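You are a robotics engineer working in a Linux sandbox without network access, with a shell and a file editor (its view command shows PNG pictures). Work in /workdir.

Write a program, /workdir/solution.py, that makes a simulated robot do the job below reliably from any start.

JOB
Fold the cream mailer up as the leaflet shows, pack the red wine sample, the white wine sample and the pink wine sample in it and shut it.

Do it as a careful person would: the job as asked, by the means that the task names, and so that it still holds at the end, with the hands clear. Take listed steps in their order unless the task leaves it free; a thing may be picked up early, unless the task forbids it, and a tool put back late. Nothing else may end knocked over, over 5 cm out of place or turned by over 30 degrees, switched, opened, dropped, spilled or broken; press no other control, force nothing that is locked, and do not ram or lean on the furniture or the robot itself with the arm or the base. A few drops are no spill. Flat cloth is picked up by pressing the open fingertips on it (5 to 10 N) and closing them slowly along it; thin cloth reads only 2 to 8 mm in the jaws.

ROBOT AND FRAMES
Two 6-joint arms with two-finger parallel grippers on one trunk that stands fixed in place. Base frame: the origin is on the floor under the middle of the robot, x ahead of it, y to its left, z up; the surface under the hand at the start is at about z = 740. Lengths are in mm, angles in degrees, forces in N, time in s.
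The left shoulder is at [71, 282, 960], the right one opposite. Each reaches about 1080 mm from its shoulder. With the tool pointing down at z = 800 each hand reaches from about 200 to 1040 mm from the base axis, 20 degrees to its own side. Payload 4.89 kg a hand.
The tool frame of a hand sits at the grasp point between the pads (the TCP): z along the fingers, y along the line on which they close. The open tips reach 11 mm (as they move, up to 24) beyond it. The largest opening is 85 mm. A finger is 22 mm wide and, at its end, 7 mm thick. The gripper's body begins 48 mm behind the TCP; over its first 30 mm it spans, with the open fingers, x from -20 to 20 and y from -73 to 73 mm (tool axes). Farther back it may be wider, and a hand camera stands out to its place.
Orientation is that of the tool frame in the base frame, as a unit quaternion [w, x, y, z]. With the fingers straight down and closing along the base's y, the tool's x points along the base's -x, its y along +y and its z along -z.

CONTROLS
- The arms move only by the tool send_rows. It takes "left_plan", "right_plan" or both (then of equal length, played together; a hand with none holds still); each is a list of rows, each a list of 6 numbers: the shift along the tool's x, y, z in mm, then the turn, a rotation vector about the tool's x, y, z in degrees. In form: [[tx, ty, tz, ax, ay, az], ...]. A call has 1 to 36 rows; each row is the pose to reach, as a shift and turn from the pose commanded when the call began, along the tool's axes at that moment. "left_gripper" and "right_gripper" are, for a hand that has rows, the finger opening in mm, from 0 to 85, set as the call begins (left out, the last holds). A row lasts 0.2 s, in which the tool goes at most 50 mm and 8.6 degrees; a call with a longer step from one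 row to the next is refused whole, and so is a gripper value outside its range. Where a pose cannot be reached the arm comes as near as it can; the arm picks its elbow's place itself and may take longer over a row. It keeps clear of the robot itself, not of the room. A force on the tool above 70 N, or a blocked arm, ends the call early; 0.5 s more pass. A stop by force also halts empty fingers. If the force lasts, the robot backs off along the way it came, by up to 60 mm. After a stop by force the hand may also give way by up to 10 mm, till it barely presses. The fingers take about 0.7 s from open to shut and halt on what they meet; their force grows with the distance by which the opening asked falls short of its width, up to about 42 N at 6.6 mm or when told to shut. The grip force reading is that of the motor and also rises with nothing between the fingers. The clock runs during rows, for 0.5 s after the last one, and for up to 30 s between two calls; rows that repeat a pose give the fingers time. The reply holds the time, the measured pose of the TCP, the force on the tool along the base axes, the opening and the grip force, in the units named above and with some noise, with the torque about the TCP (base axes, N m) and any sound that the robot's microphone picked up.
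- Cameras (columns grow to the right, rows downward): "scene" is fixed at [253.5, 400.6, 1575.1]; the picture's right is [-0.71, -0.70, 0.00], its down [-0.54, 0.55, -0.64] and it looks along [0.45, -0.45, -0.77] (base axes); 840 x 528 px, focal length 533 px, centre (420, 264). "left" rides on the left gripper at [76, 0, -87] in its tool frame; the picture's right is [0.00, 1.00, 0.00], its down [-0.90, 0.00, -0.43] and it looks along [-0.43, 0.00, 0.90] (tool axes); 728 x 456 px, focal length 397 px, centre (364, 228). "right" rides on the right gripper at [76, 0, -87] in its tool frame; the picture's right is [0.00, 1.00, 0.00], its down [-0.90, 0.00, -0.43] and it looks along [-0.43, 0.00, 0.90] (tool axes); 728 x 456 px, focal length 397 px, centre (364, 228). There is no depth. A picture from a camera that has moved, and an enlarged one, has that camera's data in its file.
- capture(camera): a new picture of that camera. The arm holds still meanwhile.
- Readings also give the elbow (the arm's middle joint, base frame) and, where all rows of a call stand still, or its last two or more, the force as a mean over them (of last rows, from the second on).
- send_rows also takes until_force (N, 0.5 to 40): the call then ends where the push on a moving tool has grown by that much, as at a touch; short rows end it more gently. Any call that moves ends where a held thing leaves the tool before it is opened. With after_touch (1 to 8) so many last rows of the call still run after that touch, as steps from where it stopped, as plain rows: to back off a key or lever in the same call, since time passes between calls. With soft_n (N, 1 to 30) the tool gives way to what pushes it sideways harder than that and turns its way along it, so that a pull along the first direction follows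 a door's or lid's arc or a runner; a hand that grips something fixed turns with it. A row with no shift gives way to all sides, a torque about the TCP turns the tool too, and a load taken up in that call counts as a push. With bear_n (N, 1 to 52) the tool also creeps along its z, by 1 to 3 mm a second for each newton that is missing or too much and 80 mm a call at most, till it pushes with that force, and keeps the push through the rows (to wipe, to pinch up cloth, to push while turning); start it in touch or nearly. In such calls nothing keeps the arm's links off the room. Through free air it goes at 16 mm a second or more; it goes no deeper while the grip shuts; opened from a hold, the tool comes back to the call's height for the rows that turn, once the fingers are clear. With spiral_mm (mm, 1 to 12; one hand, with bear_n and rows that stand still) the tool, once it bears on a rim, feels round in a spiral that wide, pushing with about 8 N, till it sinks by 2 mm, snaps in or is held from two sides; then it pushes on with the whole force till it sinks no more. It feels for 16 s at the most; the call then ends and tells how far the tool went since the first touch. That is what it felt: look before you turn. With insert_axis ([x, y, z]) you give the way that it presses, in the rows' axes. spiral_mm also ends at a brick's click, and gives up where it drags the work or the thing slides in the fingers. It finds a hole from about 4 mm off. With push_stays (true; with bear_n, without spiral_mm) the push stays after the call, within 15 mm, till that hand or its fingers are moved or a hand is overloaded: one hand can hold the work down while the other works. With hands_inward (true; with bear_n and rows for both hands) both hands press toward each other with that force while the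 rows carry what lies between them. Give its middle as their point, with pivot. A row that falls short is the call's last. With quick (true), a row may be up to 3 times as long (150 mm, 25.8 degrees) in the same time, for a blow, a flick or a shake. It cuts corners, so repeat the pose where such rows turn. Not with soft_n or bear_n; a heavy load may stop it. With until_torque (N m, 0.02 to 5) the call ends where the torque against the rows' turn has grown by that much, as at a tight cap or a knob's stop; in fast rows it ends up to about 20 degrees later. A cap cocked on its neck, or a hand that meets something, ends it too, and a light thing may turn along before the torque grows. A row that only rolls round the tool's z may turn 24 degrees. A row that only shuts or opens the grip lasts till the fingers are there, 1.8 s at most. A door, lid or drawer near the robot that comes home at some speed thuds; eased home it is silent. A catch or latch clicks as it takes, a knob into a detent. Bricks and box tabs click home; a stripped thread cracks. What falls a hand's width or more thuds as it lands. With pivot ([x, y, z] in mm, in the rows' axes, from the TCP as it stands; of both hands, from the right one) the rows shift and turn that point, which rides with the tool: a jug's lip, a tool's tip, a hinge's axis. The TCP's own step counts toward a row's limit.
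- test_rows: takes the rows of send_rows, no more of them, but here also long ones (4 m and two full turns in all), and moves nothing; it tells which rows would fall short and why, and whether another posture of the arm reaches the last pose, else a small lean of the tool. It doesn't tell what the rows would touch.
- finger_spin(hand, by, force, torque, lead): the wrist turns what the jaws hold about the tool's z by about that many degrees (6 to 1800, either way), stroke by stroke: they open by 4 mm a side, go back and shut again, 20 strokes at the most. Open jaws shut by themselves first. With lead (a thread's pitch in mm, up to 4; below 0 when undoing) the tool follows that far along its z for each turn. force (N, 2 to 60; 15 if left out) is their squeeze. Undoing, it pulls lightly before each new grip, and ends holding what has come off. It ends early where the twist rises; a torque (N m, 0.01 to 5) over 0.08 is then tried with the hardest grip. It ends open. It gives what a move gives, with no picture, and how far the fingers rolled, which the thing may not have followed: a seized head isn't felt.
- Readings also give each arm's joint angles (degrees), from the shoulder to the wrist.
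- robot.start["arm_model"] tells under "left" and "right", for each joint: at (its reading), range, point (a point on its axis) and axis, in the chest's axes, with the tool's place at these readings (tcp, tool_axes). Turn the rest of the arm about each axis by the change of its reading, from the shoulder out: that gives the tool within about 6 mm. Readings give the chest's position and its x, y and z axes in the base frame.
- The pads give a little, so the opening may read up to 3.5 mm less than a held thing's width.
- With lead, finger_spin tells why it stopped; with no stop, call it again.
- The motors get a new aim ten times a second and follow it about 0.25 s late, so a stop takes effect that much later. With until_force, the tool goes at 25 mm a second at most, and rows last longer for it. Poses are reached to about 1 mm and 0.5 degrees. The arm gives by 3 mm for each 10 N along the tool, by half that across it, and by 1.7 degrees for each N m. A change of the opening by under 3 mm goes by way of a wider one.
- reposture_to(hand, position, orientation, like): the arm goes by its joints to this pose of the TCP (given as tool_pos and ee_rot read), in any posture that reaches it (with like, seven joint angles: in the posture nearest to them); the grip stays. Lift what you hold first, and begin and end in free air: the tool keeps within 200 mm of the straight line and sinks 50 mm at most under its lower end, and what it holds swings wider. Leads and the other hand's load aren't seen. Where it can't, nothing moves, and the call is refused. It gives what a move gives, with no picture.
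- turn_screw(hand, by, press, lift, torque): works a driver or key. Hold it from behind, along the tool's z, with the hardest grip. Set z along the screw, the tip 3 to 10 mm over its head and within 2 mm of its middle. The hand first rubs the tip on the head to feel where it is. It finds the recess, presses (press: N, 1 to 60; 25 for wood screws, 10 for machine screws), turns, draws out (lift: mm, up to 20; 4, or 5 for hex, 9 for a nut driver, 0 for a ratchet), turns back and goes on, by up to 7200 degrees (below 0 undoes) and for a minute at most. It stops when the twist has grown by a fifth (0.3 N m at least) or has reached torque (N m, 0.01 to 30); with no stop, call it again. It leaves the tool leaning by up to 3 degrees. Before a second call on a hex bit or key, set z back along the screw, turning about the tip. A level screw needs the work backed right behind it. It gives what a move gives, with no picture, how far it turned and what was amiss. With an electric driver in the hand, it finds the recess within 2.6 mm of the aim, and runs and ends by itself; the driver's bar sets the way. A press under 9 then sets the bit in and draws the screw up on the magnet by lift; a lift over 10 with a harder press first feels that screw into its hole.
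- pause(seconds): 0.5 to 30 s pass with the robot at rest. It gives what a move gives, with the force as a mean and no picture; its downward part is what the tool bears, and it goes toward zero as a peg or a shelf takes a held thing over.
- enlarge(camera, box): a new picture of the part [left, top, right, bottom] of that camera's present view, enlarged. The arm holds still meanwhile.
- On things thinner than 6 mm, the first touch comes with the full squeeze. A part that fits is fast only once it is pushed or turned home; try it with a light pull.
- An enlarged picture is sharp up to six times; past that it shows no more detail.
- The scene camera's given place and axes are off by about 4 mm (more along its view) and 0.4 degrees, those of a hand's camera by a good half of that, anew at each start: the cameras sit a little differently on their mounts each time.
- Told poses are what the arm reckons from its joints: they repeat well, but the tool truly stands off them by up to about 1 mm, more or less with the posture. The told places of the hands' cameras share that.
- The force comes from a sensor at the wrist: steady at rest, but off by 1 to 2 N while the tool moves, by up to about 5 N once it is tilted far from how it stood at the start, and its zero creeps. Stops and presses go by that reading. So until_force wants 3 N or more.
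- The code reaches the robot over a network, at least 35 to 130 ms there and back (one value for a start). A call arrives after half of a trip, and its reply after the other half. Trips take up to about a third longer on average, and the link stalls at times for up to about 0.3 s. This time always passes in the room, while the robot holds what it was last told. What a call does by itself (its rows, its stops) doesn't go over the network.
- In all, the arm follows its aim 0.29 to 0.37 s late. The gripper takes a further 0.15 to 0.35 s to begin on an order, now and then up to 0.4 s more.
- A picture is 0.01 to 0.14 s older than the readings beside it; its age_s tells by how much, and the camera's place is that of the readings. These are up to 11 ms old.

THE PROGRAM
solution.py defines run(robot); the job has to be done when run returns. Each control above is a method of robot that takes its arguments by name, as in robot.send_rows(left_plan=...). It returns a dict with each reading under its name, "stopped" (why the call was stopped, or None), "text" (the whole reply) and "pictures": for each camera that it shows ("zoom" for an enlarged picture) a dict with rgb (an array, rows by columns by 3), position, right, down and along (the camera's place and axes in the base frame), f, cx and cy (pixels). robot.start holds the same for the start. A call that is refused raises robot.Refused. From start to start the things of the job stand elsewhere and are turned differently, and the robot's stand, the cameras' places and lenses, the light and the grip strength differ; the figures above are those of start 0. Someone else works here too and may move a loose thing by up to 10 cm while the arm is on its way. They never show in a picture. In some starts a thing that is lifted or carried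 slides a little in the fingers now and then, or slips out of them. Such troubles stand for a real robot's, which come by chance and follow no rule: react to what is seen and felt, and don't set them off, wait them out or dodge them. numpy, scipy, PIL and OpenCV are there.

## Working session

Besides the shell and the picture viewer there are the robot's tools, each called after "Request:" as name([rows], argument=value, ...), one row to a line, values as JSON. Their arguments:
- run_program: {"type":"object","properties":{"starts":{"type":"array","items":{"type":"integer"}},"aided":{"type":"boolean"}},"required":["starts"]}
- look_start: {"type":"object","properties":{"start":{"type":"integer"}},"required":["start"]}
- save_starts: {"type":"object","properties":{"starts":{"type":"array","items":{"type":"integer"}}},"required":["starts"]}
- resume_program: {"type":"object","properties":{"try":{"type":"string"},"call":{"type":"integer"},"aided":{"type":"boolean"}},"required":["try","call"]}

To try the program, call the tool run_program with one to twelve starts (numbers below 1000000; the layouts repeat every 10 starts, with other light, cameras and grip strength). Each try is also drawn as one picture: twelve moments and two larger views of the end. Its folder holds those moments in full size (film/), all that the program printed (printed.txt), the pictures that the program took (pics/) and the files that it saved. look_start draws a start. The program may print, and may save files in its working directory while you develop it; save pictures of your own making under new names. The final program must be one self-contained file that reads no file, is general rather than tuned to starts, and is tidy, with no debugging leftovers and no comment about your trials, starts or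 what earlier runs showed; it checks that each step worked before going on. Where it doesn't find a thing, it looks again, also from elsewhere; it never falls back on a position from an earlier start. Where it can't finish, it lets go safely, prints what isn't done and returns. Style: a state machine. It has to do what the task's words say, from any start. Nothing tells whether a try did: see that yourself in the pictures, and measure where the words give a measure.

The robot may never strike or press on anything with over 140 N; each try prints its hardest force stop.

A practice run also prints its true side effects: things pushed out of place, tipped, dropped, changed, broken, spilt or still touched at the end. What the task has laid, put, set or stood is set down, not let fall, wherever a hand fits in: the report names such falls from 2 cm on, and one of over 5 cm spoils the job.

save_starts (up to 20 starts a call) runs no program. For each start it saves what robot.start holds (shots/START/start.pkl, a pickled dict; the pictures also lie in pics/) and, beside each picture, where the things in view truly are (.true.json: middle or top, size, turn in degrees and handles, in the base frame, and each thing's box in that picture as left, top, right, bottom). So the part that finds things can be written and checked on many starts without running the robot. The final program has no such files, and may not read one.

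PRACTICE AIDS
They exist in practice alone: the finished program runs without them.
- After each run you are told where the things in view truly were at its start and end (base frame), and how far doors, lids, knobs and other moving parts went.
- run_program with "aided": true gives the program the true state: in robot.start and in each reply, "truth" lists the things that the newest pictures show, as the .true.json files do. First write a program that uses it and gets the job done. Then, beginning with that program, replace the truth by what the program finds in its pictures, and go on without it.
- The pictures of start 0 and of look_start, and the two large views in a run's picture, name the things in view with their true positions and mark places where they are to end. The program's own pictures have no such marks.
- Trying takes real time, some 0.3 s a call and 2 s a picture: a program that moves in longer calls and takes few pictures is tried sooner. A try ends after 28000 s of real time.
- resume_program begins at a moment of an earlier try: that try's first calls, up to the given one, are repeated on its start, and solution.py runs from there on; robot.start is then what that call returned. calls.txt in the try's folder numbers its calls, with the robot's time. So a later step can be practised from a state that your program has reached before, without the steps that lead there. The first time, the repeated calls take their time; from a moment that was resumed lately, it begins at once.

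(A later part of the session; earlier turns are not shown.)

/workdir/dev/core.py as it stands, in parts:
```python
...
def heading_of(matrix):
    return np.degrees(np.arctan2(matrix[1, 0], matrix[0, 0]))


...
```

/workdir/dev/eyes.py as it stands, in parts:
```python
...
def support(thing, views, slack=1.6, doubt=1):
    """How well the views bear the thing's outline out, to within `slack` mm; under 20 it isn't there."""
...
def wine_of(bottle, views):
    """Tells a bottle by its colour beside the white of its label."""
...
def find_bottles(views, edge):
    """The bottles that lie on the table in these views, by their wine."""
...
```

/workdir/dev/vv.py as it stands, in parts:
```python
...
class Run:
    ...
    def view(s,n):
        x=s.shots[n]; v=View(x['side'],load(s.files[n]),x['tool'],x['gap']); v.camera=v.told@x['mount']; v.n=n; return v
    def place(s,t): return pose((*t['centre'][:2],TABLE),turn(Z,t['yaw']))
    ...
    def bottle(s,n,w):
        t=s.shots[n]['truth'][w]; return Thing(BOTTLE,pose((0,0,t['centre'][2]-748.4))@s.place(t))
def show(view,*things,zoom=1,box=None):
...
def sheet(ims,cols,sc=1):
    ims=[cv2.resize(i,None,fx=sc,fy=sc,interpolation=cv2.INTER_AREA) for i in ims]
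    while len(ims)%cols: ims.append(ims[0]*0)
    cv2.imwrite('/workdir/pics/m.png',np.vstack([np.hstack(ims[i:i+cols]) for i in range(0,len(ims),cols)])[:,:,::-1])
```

```bash
cd /workdir/runs; for s in 39 30 33 35 32; do echo "--- $s"; awk '/== roll_inner/{f=1} f' 048_start$s/trace.txt | awk '/roll_wall|lock_wall|peek/' | head -19 | sed -E "s/\['stopped in row ([0-9]+) \((left|right) hand\): the held thing left.*/LEFT-TOOL \1 \2/" | cut -c1-190; done
```

```text
--- 39
#173 t=340 roll_wall | l*[-220.9   -0.5   32.5] F[ 0.8 -1.1  0. ] g52.1 | r[97.6  0.1 52.7] F[-0.4  0.5  6.2] g17.5 
#174 t=345 roll_wall | l*[-83.6   0.8  70. ] F[-0.9  1.4  2.6] g52.1 | r[97.6  0.1 52.7] F[-0.5  0.3  6. ] g17.5 
#175 t=348 roll_wall | l*[-82.7   0.3  28.4] F[0.4 0.8 1.4] g52.1 | r[97.5  0.1 53.2] F[0.4 0.1 7.8] g17.5 
#176 t=349 lock_wall | l*[-83.3   0.   22. ] F[-3.7 -0.3  4. ] g44.8 | r[97.4  0.1 53.3] F[0.3 0.2 7.8] g17.5 
#177 t=351 lock_wall | l*[-86.2   0.   16.9] F[-0.3  1.   1.7] g35.3 | r[97.4 -0.  53.3] F[ 0.1 -0.4  7.8] g17.8 
#178 t=352 lock_wall | l*[-89.    0.1  14.9] F[-0.4  0.5  2.2] g27.6 | r[97.4  0.1 53.2] F[0.1 0.  7.9] g17.5 
#179 t=353 lock_wall | l*[-93.2  -0.3  13.5] F[-2.3  0.8  0.2] g17.8 | r[97.4  0.1 53.2] F[ 0.5 -0.3  7.8] g17.8 
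#180 t=355 lock_wall | l*[-98.7  -0.5  13.5] F[ 2.4  0.3 -0.1] g9.1 | r[97.4  0.1 53.2] F[-0.2  0.3  7.9] g17.8 
#181   peek lwt=69.2 liw=110.9 rwt=1.2 riw=1.3
#182 t=357 lock_wall | l*[-98.8  -0.2  13.4] F[ 1.7 -3.9 18.4] g9.1 | r[97.5 -0.  53.2] F[-0.4  1.4  7. ] g17.8 
#183   peek lwt=69.3 liw=110.8 rwt=1.2 riw=1.3
#184 t=359 lock_wall | l*[-98.8  -0.   13.4] F[-0.  -7.6 29.4] g9.1 | r[97.6 -0.2 53.2] F[-0.2  1.3  6.6] g17.8 
#185   peek lwt=69.3 liw=110.8 rwt=1.2 riw=1.3
#186 t=361 lock_wall | l*[-98.7   0.2  13.5] F[-0.6 -9.6 36.5] g9.1 | r[98.  -0.4 53.4] F[-0.3  1.7  6.2] g17.8 
#187   peek lwt=69.6 liw=110.5 rwt=1.2 riw=1.2
#188 t=362 lock_wall | l*[-81.8   0.   20.9] F[ 0.3  0.9 -0.3] g44.1 | r[97.8  0.2 52.5] F[-0.   0.5  6.5] g17.5 
#189 t=364 lock_wall | l*[-86.3   0.2  16.5] F[1.1 1.2 0.6] g36.0 | r[97.7  0.2 52.5] F[-0.1  0.8  6.5] g17.5 
#190 t=365 lock_wall | l*[-88.7   0.3  14.2] F[ 1.4  0.4 -0.1] g28.3 | r[97.7  0.2 52.5] F[-0.5  0.7  6.4] g17.5 
#191 t=366 lock_wall | l*[-92.6  -0.2  13.5] F[ 0.9  0.4 -0.7] g18.5 | r[97.7  0.2 52.5] F[-0.1  0.5  6.6] g17.5 
--- 30
#137 t=280 roll_wall | l*[-221.    -0.1   32.5] F[-2.8 -4.   0.4] g52.0 | r[98.6  0.7 52.1] F[-0.2  0.7  6.1] g17.2 
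#138 t=285 roll_wall | l*[-83.2  -0.8  71.1] F[-0.9  1.   2.4] g52.0 | r[98.8  0.7 52.1] F[-0.8  1.1  5.2] g17.2 
#139 t=287 roll_wall | l*[-82.5  -0.6  29.2] F[0.2 0.1 1.8] g52.0 | r[98.7  0.5 52.6] F[ 0.4 -0.2  6.7] g17.2 
#140 t=289 lock_wall | l*[-82.6  -0.8  23.3] F[-1.9  1.4  2.9] g44.8 | r[98.6  0.6 52.6] F[ 0.6 -0.1  6.8] g17.2 
#141 t=291 lock_wall | l*[-86.6  -0.3  17.1] F[ 0.5 -0.2 -0.3] g36.8 | r[98.4  0.6 52.8] F[-0.1 -0.7  7.4] g17.2 
#142 t=293 lock_wall | l*[-88.8   0.1  15.2] F[-0.3 -1.   1.2] g28.8 | r[98.7  1.1 53.3] F[-0.2 -0.5  2.5] g16.8 LEFT-TOOL 3 left
#143 t=294 lock_wall | l*[-88.9  -0.4  14.9] F[-0.5  0.8  1.6] g28.8 | r*[98.5  0.6 52.7] F[-0.5 -0.6  9.6] g16.8 
#144 t=296 lock_wall | l*[-92.9   0.3  15.4] F[-0.8 -0.2  0.8] g23.2 | r[98.2  0.5 52.6] F[-0.1 -1.   9.2] g16.8 
#145 t=297 lock_wall | l*[-100.6   -0.5   15.7] F[-2.9 -0.5  3.6] g9.2 | r[98.1  0.5 52.5] F[-0.5 -0.1  8.7] g16.8 
#146   peek lwt=69.5 liw=110.5 rwt=1.2 riw=1.2
#147 t=300 lock_wall | l*[-100.6   -0.3   15.6] F[-6.9 -5.9 24.1] g9.2 | r[98.   0.  52.4] F[0.2 0.  8. ] g16.8 
#148   peek lwt=70.0 liw=110.1 rwt=1.2 riw=1.2
#149 t=301 lock_wall | l*[-100.3    0.    14.3] F[-6.9 -8.3 31.3] g9.2 | r[98.  -0.1 52.4] F[0.1 0.1 7.7] g17.2 ['heard: click, click']
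#150   peek lwt=80.1 liw=100.2 rwt=1.1 riw=1.2
#151 t=303 lock_wall | l*[-100.3    0.1   14.2] F[-3.7  0.1 13.4] g9.2 | r[98.   0.2 52.4] F[ 0.  -0.1  8.8] g16.8 
#152   peek lwt=80.2 liw=100.2 rwt=1.1 riw=1.2
#156 t=311 roll_wall | l[-99.1  -3.1  14.3] F[-0.9 -2.  12.2] g9.2 | r*[220.9  -0.1  31.9] F[0.9 1.9 3. ] g52.4 
#157 t=317 roll_wall | l[-99.   -2.9  14.2] F[ 0.  -2.  14.2] g9.2 | r*[82.5  0.1 69.1] F[1.1 0.5 1.3] g52.8 
#158 t=319 roll_wall | l[-99.   -2.9  14.2] F[ 0.3  0.6 11.5] g9.2 | r*[82.5 -0.5 28.3] F[-1.   0.5  2.4] g52.8 
--- 33
#137 t=268 roll_wall | l*[-221.3   -0.    32.1] F[-3.2 -1.8 -0.7] g51.8 | r[97.9  0.8 52.4] F[-0.4 -0.7  6.9] g16.9 
#138 t=273 roll_wall | l*[-83.5   0.3  69.8] F[-0.7  0.3  1.7] g51.8 | r[98.   0.8 52.1] F[ 0.  -0.7  6.1] g16.9 
#139 t=275 roll_wall | l*[-83.    0.3  28.9] F[0.2 0.6 2.3] g52.6 | r[98.   0.7 52.1] F[ 0.6 -0.4  5.9] g16.9 
#140 t=277 lock_wall | l*[-83.3   0.1  23. ] F[-4.4  0.3  4.9] g43.9 | r[98.   0.7 52.1] F[ 0.9 -0.4  5.9] g16.9 
#141 t=278 lock_wall | l*[-87.2  -0.3  17. ] F[-3.  -1.3  4.1] g34.9 | r[98.   0.7 52.3] F[ 1.  -0.7  6.2] g16.9 
#142 t=280 lock_wall | l*[-89.3  -0.2  14.5] F[-0.   1.   0.2] g28.8 | r[97.9  0.7 52.9] F[ 1.  -0.8  2. ] g15.8 LEFT-TOOL 3 left
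#143 t=281 lock_wall | l*[-89.3  -0.2  14.5] F[ 0.2  0.8 -0.5] g28.8 | r*[97.6  0.6 52.6] F[ 1.  -0.6  8.6] g15.8 
#144 t=283 lock_wall | l*[-94.2   0.6  15.1] F[-3.7  0.1  2.1] g22.0 | r[97.5  0.3 52.2] F[ 1.  -0.6  7.9] g16.6 
#145 t=285 lock_wall | l*[-100.8    0.1   15.6] F[-3.   0.4  5.2] g9.4 | r[97.9  0.5 51.1] F[-0.5 -0.   5.9] g16.6 
#146   peek lwt=69.8 liw=110.3 rwt=1.1 riw=1.2
#147 t=288 lock_wall | l*[-100.6    0.4   14.4] F[-4.4 -5.  24.3] g9.4 | r[97.7  0.1 51.1] F[-0.1 -0.3  1. ] g26.6 ['heard: click, click']
#148   peek lwt=80.1 liw=100.2 rwt=1.1 riw=1.2
#149 t=289 lock_wall | l*[-100.5    0.5   14.4] F[-3.7 -3.  15.9] g9.4 | r[97.8 -0.5 49.6] F[ 0.5 -0.3  3.1] g18.7 
#150   peek lwt=80.1 liw=100.2 rwt=1.1 riw=1.2
#154 t=298 roll_wall | l[-100.    -4.4   14.3] F[-1.6 -2.1 16.1] g9.4 | r*[221.1   0.1  31.4] F[-2.9 -1.1  0. ] g52.9 
#155 t=303 roll_wall | l[-100.    -4.1   14.3] F[-1.7 -2.1 15.4] g9.4 | r*[83.1  0.4 70.1] F[0.5 0.3 2.4] g52.9 
#156 t=305 roll_wall | l[-100.    -4.1   14.3] F[-1.9 -1.6 15.2] g9.4 | r*[82.6 -0.2 27.6] F[ 0.3 -0.1  2. ] g52.9 
#157 t=306 lock_wall | l[-99.9  -4.1  14.3] F[-2.  -2.4 15.9] g9.4 | r*[82.2 -0.  21.7] F[ 2.4 -0.8  2.2] g44.6 
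#158 t=307 lock_wall | l[-100.8   -3.8   14.3] F[-3.3  0.8 -0.1] g9.4 | r*[85.4  0.1 16.8] F[ 3.3 -1.6 -0.3] g36.0 LEFT-TOOL 3 right
--- 35
#178 t=341 roll_wall | l*[-221.1   -0.4   32.4] F[ 1.2  1.6 -2.7] g52.1 | r[98.   1.1 52.6] F[-1.7  0.9  6.2] g16.7 ['stops so far: 1, the hardest at 70 N']
#179 t=347 roll_wall | l*[-83.5  -0.6  70.7] F[-0.1 -0.1  2.3] g52.1 | r[97.9  1.2 52.6] F[-0.4 -0.3  6.2] g16.7 ['stops so far: 1, the hardest at 70 N']
#180 t=349 roll_wall | l*[-82.9  -0.4  29.3] F[0.1 0.3 2.7] g52.1 | r[97.9  1.1 52.6] F[-0.2 -0.3  6.1] g16.7 ['stops so far: 1, the hardest at 70 N']
#181 t=351 lock_wall | l*[-82.4  -0.   23. ] F[-1.8 -0.5  3.9] g45.0 | r[97.9  1.1 52.6] F[-0.9  0.3  5.9] g16.7 ['stops so far: 1, the hardest at 70 N']
#182 t=352 lock_wall | l*[-86.6  -0.5  17.1] F[-0.1 -0.5  2.6] g35.3 | r[97.9  1.1 52.7] F[-0.3 -0.3  5.4] g16.7 ['stops so far: 1, the hardest at 70 N']
#183 t=354 lock_wall | l*[-89.4  -0.2  14.9] F[-1.2 -0.4  2. ] g27.9 | r[97.9  0.9 53.3] F[ 0.5 -0.4  5.8] g16.7 ['stops so far: 1, the hardest at 70 N']
#184 t=356 lock_wall | l*[-92.6  -0.1  16.2] F[ 0.  -0.1  3.4] g21.7 | r[98.1  1.1 53.1] F[-0.1 -0.8  7.3] g17.7 ['stops so far: 1, the hardest at 70 N']
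#185 t=358 lock_wall | l*[-99.2  -0.4  16.8] F[3.1 0.8 4.4] g9.3 | r[98.1  1.  53.3] F[-0.5 -1.   8.9] g17.7 ['stops so far: 1, the hardest at 70 N']
#186   peek lwt=71.2 liw=109.0 rwt=1.1 riw=1.2
#187 t=360 lock_wall | l*[-99.2  -0.4  16.5] F[-0.3 -5.9 26.3] g9.3 | r[98.1  0.8 53.3] F[-0.4 -0.5  7. ] g17.7 ['stops so far: 1, the hardest at 70 N']
#188   peek lwt=73.5 liw=106.7 rwt=1.1 riw=1.2
#189 t=361 lock_wall | l*[-99.   -0.3  15.4] F[-0.8 -7.6 33.3] g9.3 | r[98.1  0.8 53.3] F[-0.6  0.4  7.4] g17.7 ['heard: click, click', 'stops so far: 1, the hardest at 70 N']
#190   peek lwt=80.9 liw=99.5 rwt=1.1 riw=1.2
#191 t=363 lock_wall | l*[-99.   -0.2  15.3] F[ 0.5 -3.1 16.5] g9.3 | r[98.1  0.9 53.3] F[-0.5 -0.   7.7] g17.1 ['stops so far: 1, the hardest at 70 N']
#192   peek lwt=81.2 liw=99.2 rwt=1.1 riw=1.2
#196 t=371 roll_wall | l[-99.7  -3.9  15.3] F[ 0.9 -2.3 15.4] g9.3 | r*[221.8   0.6  33.5] F[ 0.8  1.2 -1. ] g52.4 ['stops so far: 1, the hardest at 70 N']
#197 t=377 roll_wall | l[-99.7  -3.9  15.3] F[ 0.9 -2.7 15.5] g9.3 | r*[82.7  0.5 70.9] F[-0.2 -0.   2.1] g52.4 ['stops so far: 1, the hardest at 70 N']
#198 t=379 roll_wall | l[-99.7  -3.7  15.3] F[ 0.8 -1.5 14.9] g9.3 | r*[83.3  0.4 29.6] F[-0.8 -0.9  2.3] g52.7 ['stops so far: 1, the hardest at 70 N']
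#199 t=380 lock_wall | l[-99.7  -3.7  15.3] F[ 0.1 -2.7 16.1] g9.3 | r*[83.2  0.4 22.9] F[2.2 0.8 3.8] g44.3 ['stops so far: 1, the hardest at 70 N']
--- 32
#163 t=312 roll_wall | l*[-221.4   -0.8   31.9] F[-1.4 -0.4  0.8] g51.6 | r[97.8  0.3 51. ] F[0.7 0.8 6.1] g17.1 
#164 t=318 roll_wall | l*[-84.1  -0.2  70.7] F[-1.6  0.3  1.6] g51.6 | r[97.7  0.3 51. ] F[-0.6 -0.   5.3] g17.1 
#165 t=320 roll_wall | l*[-83.7  -0.4  29.7] F[0.4 0.1 2.8] g51.9 | r[97.7  0.3 51. ] F[ 0.5 -0.1  5.9] g17.1 
#166 t=321 lock_wall | l*[-82.4  -1.2  22. ] F[1.1 0.2 2.2] g44.1 | r[97.7  0.3 51. ] F[ 0.6 -0.2  5.3] g17.1 
#167 t=323 lock_wall | l*[-86.2  -0.8  17.6] F[1.2 0.8 1.8] g36.5 | r[97.6  0.3 51.2] F[ 0.6 -0.6  5.7] g16.8 
#168 t=324 lock_wall | l*[-90.   -1.2  14.9] F[-1.   0.6  0.4] g28.1 | r[97.6  0.3 51.2] F[ 0.5 -0.2  5.9] g16.8 
#169 t=326 lock_wall | l*[-93.3  -0.8  15.6] F[-0.3  0.6  2.6] g22.9 | r[97.6  0.2 51.5] F[-0.   0.3  6.8] g16.8 
#170 t=327 lock_wall | l*[-101.4   -0.5   16.4] F[-2.6  0.6  4.8] g9.3 | r[97.5  0.2 51.9] F[ 0.3 -0.3  6.8] g16.5 
#171   peek lwt=69.7 liw=110.4 rwt=1.1 riw=1.1
#172 t=329 lock_wall | l*[-101.4   -0.4   16.3] F[-4.6 -6.3 25.4] g9.3 | r[97.6 -0.3 51.9] F[0.1 0.4 6. ] g16.5 
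#173   peek lwt=70.1 liw=110.0 rwt=1.1 riw=1.1
#174 t=331 lock_wall | l*[-101.3   -0.3   16. ] F[-5.6 -9.9 37.3] g9.3 | r[97.9 -0.4 51.9] F[0.4 0.4 5.8] g16.5 
#175   peek lwt=72.8 liw=107.4 rwt=1.1 riw=1.1
#176 t=333 lock_wall | l*[-101.2    0.    14.9] F[ -5.9 -12.2  43.2] g9.3 | r[98.  -0.4 51.9] F[0.6 0.1 5.4] g16.5 ['heard: click, click']
#177   peek lwt=80.3 liw=100.1 rwt=1.1 riw=1.1
#178 t=334 lock_wall | l*[-101.2    0.2   14.9] F[-3.6 -3.7 14.8] g9.3 | r[98.  -0.  51.9] F[1.3 0.1 6.8] g16.5 
#179   peek lwt=80.7 liw=99.7 rwt=1.1 riw=1.1
#183 t=343 roll_wall | l[-98.1  -4.   14.9] F[ 0.5 -4.3 15.9] g9.3 | r*[220.7  -0.8  31.2] F[2.9 0.7 0. ] g51.9 
#184 t=348 roll_wall | l[-97.8  -3.7  14.8] F[ 0.2 -1.5 13.6] g9.3 | r*[82.6  0.1 69.7] F[1.1 1.4 1.3] g52.5 
```

```bash
cd /workdir/runs; S="s/\['stopped in row ([0-9]+) \((left|right) hand\): the held thing left.*/LEFT-TOOL \1 \2/"; echo "--- 30"; awk '/== fetch_bottle/{f=1} f' 048_start30/trace.txt | head -44 | sed -E "$S" | cut -c1-170; echo '--- 35'; sed -n '1,45p' 048_start35/trace.txt | grep -n -E "turn_blank|observe s|SETBACK|press|feel" | head -24 | cut -c1-190
```

```text
--- 30
#185 == fetch_bottle (683 s real)
#188 t=358 pick | l*[-299.2    2.8  300.6] F[-0.1 -1.1 -0.2] g0.0 | r[188.4 -30.7 309.2] F[-0.7 -0.3  1.3] g0.0 
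#189 t=361 pick | l*[-392.4    2.1  110. ] F[-0.3 -1.4 -0.5] g66.8 | r[188.5 -30.6 309.2] F[-0.7 -0.3  1.2] g0.0 
#191 t=364 pick | l*[-389.2    1.9   38.4] F[-0.6 -1.  -0.3] g66.8 | r[188.6 -30.7 309.2] F[-0.4 -0.3  1.6] g0.0 
#193 t=366 pick | l*[-396.     1.2   32.2] F[-0.6 -1.1 -0.7] g66.8 | r[188.5 -30.7 309.1] F[-0.4 -0.3  1.7] g0.0 
#194 t=368 pick | l*[-396.1    1.3   10.4] F[-1.1 -1.  -0.4] g66.8 | r[188.5 -30.6 309.2] F[-0.6 -0.1  1.1] g0.0 
#195 t=370 pick | l*[-395.3    1.3    6.2] F[-1.  -1.1 -0.4] g46.0 | r[188.5 -30.7 309.2] F[-0.8  0.   1.1] g0.0 
#196 t=371 pick | l*[-395.1    1.3   27.9] F[-1.1 -1.3 -1.6] g46.0 | r[188.5 -30.6 309.1] F[-0.8  0.5  1.2] g0.0 
#197 t=374 lay | l*[-239.9   -4.9   30.3] F[-0.2 -0.6 -1. ] g46.0 | r[188.5 -30.7 309.1] F[-0.7  0.   0.9] g0.0 
#200 t=377 lay | l*[-108.4   -4.2   87.8] F[-1.1 -0.8 -0.3] g0.0 | r[187.9 -31.  310. ] F[-1.4  0.3  1.1] g0.0 LEFT-TOOL 8 left
#200 !! SETBACK a move was stopped: stopped in row 8 (left hand): the held thing left the tool; the commanded pose is now the measured one ['lay', 'move', 'play']
#202 t=378 withdraw | l*[-109.5  -20.   166.1] F[-0.4 -0.8  0.1] g0.0 | r[188.1 -30.8 308.7] F[-0.8  0.2  0.5] g0.0 
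#203 t=380 withdraw | l*[-109.3  -20.8  276.7] F[-0.1 -0.5 -0.9] g0.0 | r[188.2 -30.8 308.7] F[-1.  -0.4  0.8] g0.0 
#204 t=383 observe | l*[-190.7  -28.   310.8] F[-0.7 -1.7 -0.3] g0.0 | r*[189.8 -31.5 308.7] F[-0.6  0.6  1. ] g0.0 
#206 observe s359 0.9s box [689.1 -61. ] -89.4 err [ 0.1 -1. ] 0.6 bw=88/88 fw=91/91 lbe=90/90 lfe=90/90 liw=97/86 low=88/90 lwt=83/94 rbe=90/90 rfe=90/90 riw=97/86 row=9
#206 == fetch_bottle (729 s real)
#207 t=387 overview | l*[-418.9    0.3  337.3] F[-0.8 -0.7 -0.3] g0.0 | r*[297.4  -7.4 335.7] F[-0.9 -0.2  0.2] g0.0 
#210 t=390 overview | l*[-266.4    2.6  338.2] F[-0.3 -0.7  0.4] g0.0 | r*[144.7  -1.5 336.7] F[-1.   0.1 -0.9] g0.0 
#213 t=392 overview | l*[-260.9   64.2  336.1] F[-0.3 -0.9 -0.8] g0.0 | r*[140.6  60.1 334.8] F[-0.3  0.1 -0.3] g0.0 
#216 t=400 observe | l*[-190.6  -27.5  310.1] F[-1.4 -1.4 -0.2] g0.0 | r*[190.1 -31.9 309.7] F[-0.3  0.3  1.4] g0.0 
#218 observe s380 0.7s box [689.  -61.1] -89.4 err [-0.  -1.1] 0.6 bw=87/88 fw=92/91 lbe=90/90 lfe=90/90 liw=97/86 low=88/90 lwt=83/94 rbe=90/90 rfe=90/90 riw=97/86 row=9
#221 t=404 pick | l*[-300.7    3.1  301.4] F[-0.2 -0.8  0.2] g0.0 | r[190.2 -31.5 309.5] F[-0.5  0.1  0.6] g0.0 
#222 t=406 pick | l*[-220.1   -6.   110.5] F[-0.6 -0.6  0.5] g66.8 | r[190.2 -31.5 309.6] F[-0.3 -0.2  0.8] g0.0 
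#224 t=409 pick | l*[-220.6   -3.1   38.4] F[-0.6 -1.   0.7] g66.8 | r[190.3 -31.5 309.5] F[-0.1  0.2  0.7] g0.0 
#225 !! SETBACK the red wine is not where it was []
#227 t=412 withdraw | l*[-220.8  -19.4  116.2] F[-0.5 -1.1  0.3] g66.8 | r[190.1 -31.5 309.5] F[-0.4  0.8  0.6] g0.0 
#228 t=414 withdraw | l*[-220.3  -19.3  283.2] F[-0.9 -0.6  0. ] g66.8 | r[190.1 -31.5 309.5] F[0.  0.7 0.7] g0.0 
#229 t=417 observe | l*[-190.8  -27.5  310.4] F[-1.6 -1.9 -0.3] g0.0 | r*[190.1 -31.5 309.5] F[-0.4  0.1  0.6] g0.0 
#231 observe s350 1.0s box [689.1 -60.8] -89.4 err [ 0.1 -0.8] 0.6 bw=88/88 fw=91/91 lbe=90/90 lfe=90/90 liw=97/86 low=89/90 lwt=83/94 rbe=90/90 rfe=90/90 riw=97/86 row=9
#231 == fetch_bottle (787 s real)
#232 t=420 overview | l*[-419.     0.6  337.8] F[-0.3 -0.9  0.1] g0.0 | r*[296.7  -7.8 335.8] F[-1.1 -0.3  0.6] g0.0 
#235 t=423 overview | l*[-265.9    2.9  338.5] F[ 0.2 -0.2  0.4] g0.0 | r*[144.8  -1.5 337.4] F[ 0.   0.1 -1.3] g0.0 
#238 t=426 overview | l*[-260.9   64.5  336.1] F[-0.2 -0.3 -0.5] g0.0 | r*[140.9  59.8 335.2] F[-0.9  0.2 -0.5] g0.0 
#241 t=433 observe | l*[-190.3  -27.2  310.6] F[-1.5 -2.  -0.3] g0.0 | r*[190.4 -31.6 309.1] F[-0.5  0.6  1.1] g0.0 
#243 observe s343 0.7s box [689.1 -60.7] -89.4 err [ 0.1 -0.7] 0.6 bw=88/88 fw=93/91 lbe=90/90 lfe=90/90 liw=97/86 low=89/90 lwt=83/94 rbe=90/90 rfe=90/90 riw=97/86 row=9
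#246 t=437 pick | l*[-300.9    3.3  301.2] F[-0.6 -0.9  0.3] g0.0 | r[190.4 -31.5 309.1] F[-0.5  0.5  0.5] g0.0 
#247 t=439 pick | l*[-219.2   -5.9  110.3] F[-0.8 -0.5  0.2] g66.4 | r[190.4 -31.5 309.1] F[-0.3 -0.5  1. ] g0.0 
#249 t=442 pick | l*[-219.8   -3.1   38.3] F[-0.7 -0.8  0.4] g66.4 | r[190.3 -31.5 309.1] F[-0.5  0.3  0.9] g0.0 
#250 !! SETBACK the red wine is not where it was []
#252 t=445 withdraw | l*[-221.   -19.5  116.3] F[-0.2 -0.6 -0.4] g66.4 | r[190.2 -31.4 309. ] F[-0.6  0.   1.1] g0.0 
#253 t=447 withdraw | l*[-219.9  -19.6  283.5] F[-0.6 -0.8  0.3] g66.4 | r[190.2 -31.4 309. ] F[-0.3  0.1  1.9] g0.0 
#254 t=449 observe | l*[-190.3  -27.5  310.9] F[-1.7 -1.9 -0.7] g0.0 | r*[190.2 -31.4 309. ] F[-0.3 -0.2  0.5] g0.0 
#256 observe s358 0.8s box [688.9 -61.1] -89.4 err [-0.1 -1.1] 0.6 bw=87/88 fw=93/91 lbe=90/90 lfe=90/90 liw=97/86 low=88/90 lwt=83/94 rbe=90/90 rfe=90/90 riw=97/86 row=9
#256 == fetch_bottle (843 s real)
--- 35
16:#12 observe s340 1.1s box [860.4 -40.3] 128.9 err [-0.6 -0.3] -0.1
17:#13 t=22 turn_blank | l*[ 115.5 -137.8   59.7] F[0.6 0.1 0. ] g0.0 | r*[ 0.2 49.2 63.7] F[-0.5 -0.3  0.9] g0.0 
18:#16 t=24 turn_blank | l*[ 115.6 -137.7    5.8] F[ 0.1 -0.2  1. ] g0.0 | r*[-0.2 49.6 11.4] F[-0.5 -0.4  0.1] g0.0 
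19:#17 t=26 press | l[ 115.9 -137.6    6.1] F[ 0.4 -0.   1.1] g0.0 | r*[-0.2 49.5  3.1] F[ 1.3  3.4 14. ] g0.0 
20:#18 t=28 feel_table | l*[ 116.  -137.3   -0. ] F[ 0.1 -0.1  1.3] g0.0 | r[-0.2 49.4  3.1] F[ 1.4  3.1 14.3] g0.0 ["stopped in row 6 (left hand): the force on the tool changed by as much a
21:#19 t=33 turn_blank | l*[197.2 125.4  -0. ] F[ 3.2 -4.2  6. ] g0.0 | r[-1.4 49.4  2.9] F[-1.5  2.1 13.3] g0.0 
22:#20 t=34 unpress | l[196.5 126.5  -0.3] F[ 2.  -1.   5.4] g0.0 | r*[ 0.4 49.8 15.9] F[-0.2  0.8 -0.7] g0.0 
23:#21 t=36 turn_blank | l*[204.  125.2 129.1] F[1.1 0.7 0.3] g0.0 | r*[ -0.5  50.1 134.3] F[-0.2  0.1 -0.1] g0.0 
25:#24 observe s345 0.7s box [822.2 -37.1] 175.3 err [ 0.2 -0.1] 0.3
26:#25 t=43 turn_blank | l*[-1.3 50.2 62.9] F[-0.7 -0.3 -0.8] g0.0 | r*[110.1 258.   59.4] F[ 0.6 -0.9  0.4] g0.0 
27:#28 t=45 turn_blank | l*[-1.5 50.2 10.5] F[-0.8 -0.1 -0.8] g0.0 | r*[110.2 257.4   5.5] F[-0.5  0.2  0.2] g0.0 
28:#29 t=47 press | l*[-1.5 50.   3.3] F[ 3.3 -0.9 14.6] g0.0 | r[110.5 257.3   5.9] F[-0.   0.3  0.1] g0.0 
29:#30 t=49 feel_table | l[-1.5 50.   3.3] F[ 3.1 -0.9 14.7] g0.0 | r*[110.7 257.1  -0.4] F[ 0.7  0.5 -0.3] g0.0 ["stopped in row 6 (right hand): the force on the tool changed by as much as 
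30:#31 t=50 turn_blank | l[-2.7 49.6  4.3] F[0.2 0.4 2.4] g0.0 | r*[ 81.3 266.4  -0.3] F[ 0.1 -1.   1.6] g0.0 ['stops so far: 1, the hardest at 70 N', 'stopped in row 5 (right hand): the for
31:#31 !! SETBACK a move was stopped: stopped in row 5 (right hand): the force on the tool passed its limit at 70 N (the readings are from after the stop); the commanded pose is now the meas
32:#33 t=52 unpress | l*[-2.8 49.6 23.1] F[-0.2  0.9 -1.2] g0.0 | r[ 81.5 266.5  -0.3] F[ 0.1 -0.3  0.9] g0.0 ['stops so far: 1, the hardest at 70 N']
38:#40 observe s353 0.6s box [821.3 -37.3] 178.9 err [-0.7 -0.3] -0.1
41:#43 observe s350 0.9s box [821.2 -37.2] 178.9 err [-0.8 -0.2] -0.1
42:#44 t=68 turn_blank | l*[-0.  49.9 63.9] F[ 0.3  0.5 -0.5] g0.0 | r*[109.1 257.4  59.4] F[-0.2  0.4  0.2] g0.0 ['stops so far: 1, the hardest at 70 N']
43:#47 t=70 turn_blank | l*[ 0.  50.4 11.2] F[-0.8  1.1 -0.6] g0.0 | r*[108.9 257.8   5.4] F[ 0.1 -0.3  0.8] g0.0 ['stops so far: 1, the hardest at 70 N']
44:#48 t=72 press | l*[-0.4 50.4  3.2] F[ 4.  -1.5 14. ] g0.0 | r[109.4 257.8   6.2] F[ 0.1 -0.1  0. ] g0.0 ['stops so far: 1, the hardest at 70 N']
45:#49 t=74 feel_table | l[-0.4 50.4  3.2] F[ 3.7 -1.  14.2] g0.0 | r*[109.9 257.4  -0.2] F[ 0.7 -0.5  0.2] g0.0 ['stops so far: 1, the hardest at 70 N', "stopped in row 6 (right hand): the 
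```

```bash
cd /workdir/runs; S="s/\['stopped in row ([0-9]+) \((left|right) hand\): the held thing left.*/LEFT-TOOL \1 \2/"; grep -E "seen|truth" 048_start32/trace.txt | head -14 | sed 's/array//g' | cut -c1-200; awk '/^#28[0-9] |^#29[0-3] /' 048_start32/trace.txt | sed -E "$S" | cut -c1-170
```

```text
#232   seen [('red', ([62.,  4.]), 180)]
#232   truth [('red', ([62. ,  5.9, 11. ]), 179)]
#259   seen [('red', ([62.,  4.]), 180), ('white', ([-66.,   5.]), 4)]
#259   truth [('red', ([62.1,  5.8, 11. ]), 179), ('white', ([-63.9,   3.5,  11. ]), 1)]
#292   seen [('red', ([66.,  4.]), -176), ('white', ([-69.,   5.]), 4), ('pink', ([ -1., -15.]), -172)]
#292   truth [('red', ([64.1,  6.3, 11. ]), 182), ('white', ([-66.9,   4. ,  11. ]), 0), ('pink', ([ 0.2, 10.1, 11. ]), 1)]
#302   seen [('red', ([66.,  4.]), -176), ('white', ([-69.,   5.]), 4), ('pink', ([ -2., -14.]), -176)]
#302   truth [('red', ([64.6,  5.8, 11. ]), 181), ('white', ([-66.4,   4. ,  11. ]), 0), ('pink', ([-0.4, 10.4, 11. ]), 1)]
#312   seen [('red', ([66.,  4.]), -176), ('white', ([-69.,   5.]), 4), ('pink', ([ -1., -15.]), -172)]
#312   truth [('red', ([64.7,  6.2, 11. ]), 181), ('white', ([-66.3,   4.3,  11. ]), 0), ('pink', ([-0.4,  9.7, 11. ]), 1)]
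#322   seen [('red', ([65.,  4.]), 180), ('white', ([-68.,   5.]), 4), ('pink', ([ -1., -14.]), -172)]
#322   truth [('red', ([64.2,  5.7, 11. ]), 181), ('white', ([-66.8,   3.9,  11. ]), 0), ('pink', ([-1. , 10.3, 11. ]), 1)]
#332   seen [('red', ([65.,  4.]), 180), ('white', ([-68.,   5.]), 4), ('pink', ([ -2., -15.]), -176)]
#332   truth [('red', ([64.2,  5.4, 11. ]), 182), ('white', ([-66.9,   4.3,  11. ]), 1), ('pink', ([-1.1, 10.3, 11. ]), 2)]
#280 t=491 observe | l*[-190.6  -30.6  310.8] F[-0.4  0.1  0.2] g0.0 | r*[191.  -29.8 309.3] F[0.8 0.2 0.4] g0.0 
#282 observe s371 0.9s box [690.1  50.1] -90.2 err [-1.9  0.1] -0.2 bw=88/88 fw=93/91 lbe=90/90 lfe=90/90 liw=97/87 low=91/90 lwt=83/92 rbe=90/90 rfe=90/90 riw=97/85 row=
#282 == fetch_bottle (897 s real)
#282 == stow_bottle (897 s real)
#283 t=498 enter_box | l*[ -0.9  -5.8 100.1] F[-0.2  0.6  0.5] g0.0 | r[190.9 -29.6 309.2] F[ 0.4 -0.1  0.4] g0.0 
#285 t=499 drag | l*[ 3.2 -9.1 46.3] F[0.7 0.3 0.6] g0.0 | r[190.6 -29.7 309.3] F[ 1.4  0.6 -0.8] g0.0 
#286 t=501 drag | l*[ 3.4 -9.1 20.9] F[0.6 0.7 0.9] g0.0 | r[190.5 -29.6 309.2] F[ 1.3 -0.7  0.1] g0.0 ["stopped in row 1 (left hand): the force on the tool changed by as
#287 t=503 drag | l*[ 2.7 12.1 20.6] F[-0.1 -2.9  8.1] g0.0 | r[190.5 -29.9 309.5] F[ 1.  -0.4 -0.2] g0.0 
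#288 t=505 drag | l*[  2.6  12.1 109.7] F[ 0.5  0.  -0.3] g0.0 | r[190.5 -29.6 309.2] F[ 0.3 -0.2 -0.3] g0.0 
#289 t=507 leave_box | l*[-150.1   -6.2  199.8] F[ 0.6  0.6 -0.3] g0.0 | r[190.2 -29.8 309.3] F[ 0.3 -0.1 -0.4] g0.0 
#290 t=510 observe | l*[-190.4  -31.8  309.8] F[-0.1 -0.2 -0.3] g0.0 | r*[190.4 -29.7 310.1] F[ 1.1 -0.6 -0.5] g0.0 
#292 observe s382 0.7s box [694.9  50.1] -89.2 err [-1.1  0.1] -0.2 bw=88/88 fw=93/91 lbe=90/90 lfe=90/90 liw=97/87 low=91/90 lwt=83/92 rbe=90/90 rfe=90/90 riw=97/85 row=
#292   seen [('red', array([66.,  4.]), -176), ('white', array([-69.,   5.]), 4), ('pink', array([ -1., -15.]), -172)]
#292   truth [('red', array([64.1,  6.3, 11. ]), 182), ('white', array([-66.9,   4. ,  11. ]), 0), ('pink', array([ 0.2, 10.1, 11. ]), 1)]
#292 == stow_bottle (928 s real)
#293 t=516 enter_box | l[-191.1  -33.5  309.6] F[0.3 0.2 0.9] g0.0 | r*[-0.  -5.5 99.8] F[ 1.2  0.2 -0.7] g0.0 
```

```bash
cd /workdir/dev; cat > t.py <<'E'
from vv import *
r=Run('048_start30'); ims=[]
for n in (223,225):
    v=r.view(n); b=r.bottle(n,'red'); print(n, support(b,[v]), wine_of(b,[v]), {k:(x.place[:2,3],heading_of(x.place)) for k,x in find_bottles([v],r.edge).items()}, b.place[:2,3])
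    ims+=[show(v,b), np.uint8(np.dstack([v.wine,v.green,v.warm*.6])*255)]
r=Run('048_start32')
for n in (291,292):
    v=r.view(n); ims+=[show(v)]
sheet(ims,2,.8)
E
python3 t.py; cat eb.py
```

```text
223 27 red {'red': (array([693.6, 157.4]), np.float64(-92.5283387991562))} [690. 158.]
225 29 pink {'pink': (array([688. , 157.7]), np.float64(-92.4331472621935))} [690. 158.]
from vv import *
from multiprocessing import Pool
def err(b,t): return f"{b.place[:2,3]-t['centre'][:2]}{(heading_of(b.place)-t['yaw']+180)%360-180:.0f}"
def one(a):
    run,kind,ns=a; R=Run(run); V=[R.view(n) for n in ns]; T=R.shots[ns[-1]]['truth']; t0=time.time()
    if kind=='box':
        l=[l for l in R.log if l['views']==ns][0]; m=Thing(MAILER,R.place(T['base']),l['found'][1]) if '029' in run else Thing(MAILER,*l['found']); B=bottles_in(m,V)
        want=[w for w in('red','white','pink') if w in T and T[w]['centre'][2]>750]
    else:
        B=find_bottles(V,R.edge); want=[w for w in('red','white','pink') if w in T and T[w]['centre'][2]<750 and (len(ns)>1 or np.linalg.norm(R.shots[ns[0]]['tool'][:2,3]-T[w]['centre'][:2])<80)]
    return f"{run[:3]}/{run[9:]} {kind} {ns[0]} {time.time()-t0:.1f}s "+' '.join(f"{w}{err(b,T[w])}"+(f" s{support(b,V)}" if kind!='box' else '') for w,b in B.items())+''.join(f' MISS {w}' for w in want if w not in B)+''.join(f' EXTRA {w}' for w in B if w not in want)
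if __name__=='__main__':
    J=[]
    for r in sys.argv[2:]:
        R=Run(r); S=R.shots
        J+=[(r,'box',l['views']) for l in R.log if len(l['views'])==2 and l['found'][1].get('right wall top')]
        J+=[(r,'pick',[n]) for n in S if S[n]['who'] in('pick','sight')]
        ov=[n for n in S if S[n]['who']=='overview']; J+=[(r,'ov',ov[i:i+6]) for i in range(0,len(ov),6)]
    print(*Pool(2).map(one,[j for j in J if j[1] in sys.argv[1]]),sep='\n')
```

View /workdir/pics/m.png

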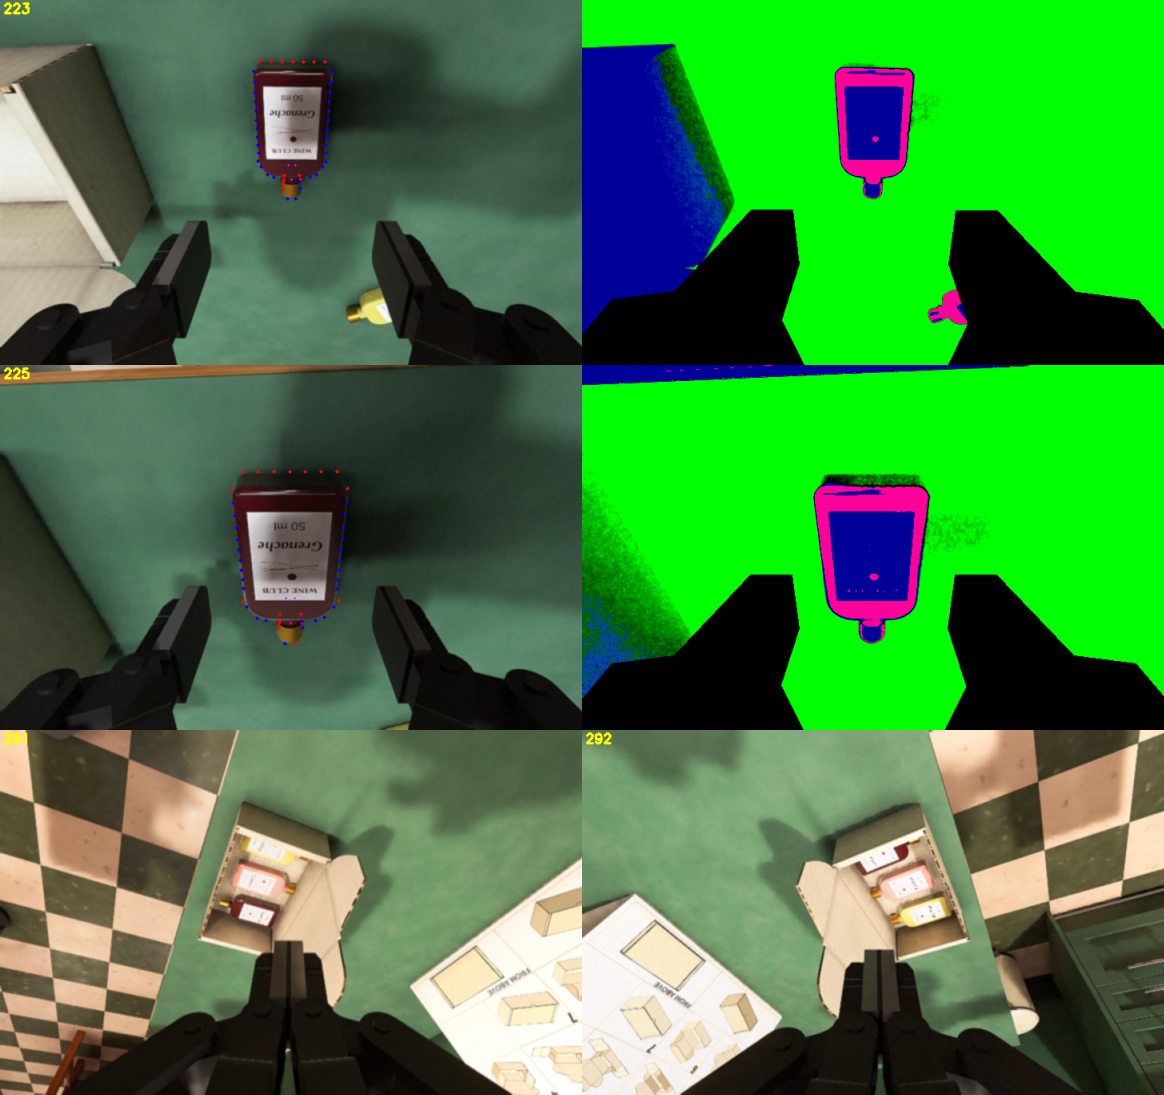

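```bash
cd /workdir/runs/048_start35; ls; sed -n '28,34p' calls.txt | cut -c1-400; sed -n '30,31p' trace.txt | cut -c1-420; cat /workdir/dev/col.py; cat /workdir/dev/res.py
```

```text
calls.txt
film
film.png
log.pkl
pics
printed.txt
solution.py
trace.txt
28 45.0 s send_rows
29 47.3 s send_rows
30 49.1 s send_rows
31 50.5 s send_rows
32 50.6 s capture
33 51.9 s send_rows
34 53.4 s send_rows
#31 t=50 turn_blank | l[-2.7 49.6  4.3] F[0.2 0.4 2.4] g0.0 | r*[ 81.3 266.4  -0.3] F[ 0.1 -1.   1.6] g0.0 ['stops so far: 1, the hardest at 70 N', 'stopped in row 5 (right hand): the force on the tool passed its limit at 70 N (the readings are from after the stop); the commanded pose is now the me']
#31 !! SETBACK a move was stopped: stopped in row 5 (right hand): the force on the tool passed its limit at 70 N (the readings are from after the stop); the commanded pose is now the measured one ['turn_blank', 'move', 'play']
exec(open('/workdir/dev/vv.py').read())
import os
from multiprocessing import Pool
shoulder = [(u, v) for u in range(-12, 13, 3) for v in (17, 20, 23)] + [(u, v) for u in (-20, 20) for v in range(-42, 15, 4)]
label = [(u, v) for u in range(-12, 13, 3) for v in range(-36, 8, 4)]
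def one(name):
    out=[]
    try: R=Run(name)
    except Exception as e: return out
    for n,x in R.shots.items():
        if x['who'] not in('pick','<listcomp>','overview','observe','slid'): continue
        if n not in R.files: continue
        cam=apply(x['tool'],(76,0,-87)); v=None
        for w in WINES:
            if w not in x['truth']: continue
            inbox=x['truth'][w]['centre'][2]>750
            if x['who']!='pick' and not inbox and n>12: continue
            b=R.bottle(n,w); v=v or R.view(n)
            P=apply(b.place,[(*p,16) for p in shoulder+label]); px=v.project(P)
            if not ((abs(px-v.centre)<v.centre-4).all() and v.sample(v.clear,px).min()>.5): continue
            if inbox:
                if x['truth'][w]['centre'][2]>753 or x['mailer'][1].get('lid',0)>5: continue
                m=R.mailer(n)
                if m.angles.get('lid',0)>5 or (m.distance(v.camera[:3,3],P-v.camera[:3,3])<1).mean()>.1: continue
            else:
                b=fit(b,[v])
                if support(b,[v])<12: continue
            col=lambda S:np.median([v.sample(l,v.project(apply(b.place,[(*p,16) for p in S]))) for l in cv2.split(v.rgb)],axis=1)+1
            out.append((name,n,w,'box' if inbox else x['who'],col(shoulder),col(label),wine_of(b,[v])))
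    return out
if __name__=='__main__':
    names=[os.path.basename(os.path.dirname(p)) for p in sorted(glob.glob('/workdir/runs/*/log.pkl'))]
    D=sum(Pool(2).map(one,names),[]); pickle.dump(D,open('/tmp/col.pkl','wb')); print(len(names),len(D))
    for w in WINES:
        for k in('pick','box','<listcomp>','overview'):
            S=[d for d in D if d[2]==w and d[3]==k]
            if not S: continue
            c=np.array([d[4] for d in S]); l=np.array([d[5] for d in S]); q=lambda a:np.round(np.percentile(a,[0,5,50,95,100]),2).tolist()
            print(w,k,len(S),'wrong',sum(d[6]!=w for d in S),'\n   r/g',q(c[:,0]/c[:,1]),'b/g',q(c[:,2]/c[:,1]),'\n   rel r/g',q(c[:,0]/c[:,1]/l[:,0]*l[:,1]),'rel b/g',q(c[:,2]/c[:,1]/l[:,2]*l[:,1]),'\n   g/label',q(c[:,1]/l[:,1]),'r/label',q(c[:,0]/l[:,0]))
"""res.py rundir [call]: lists states, or prints the RESUME line"""
import sys,pickle,zlib,base64
S=pickle.load(open(f'/workdir/runs/{sys.argv[1]}/log.pkl','rb'))['states']
if len(sys.argv)<3: print({n:d['state'] for n,d in S.items()})
else: n=int(sys.argv[2]); print(f"RESUME = ({n}, {base64.b64encode(zlib.compress(pickle.dumps(S[n]))).decode()!r})")
```

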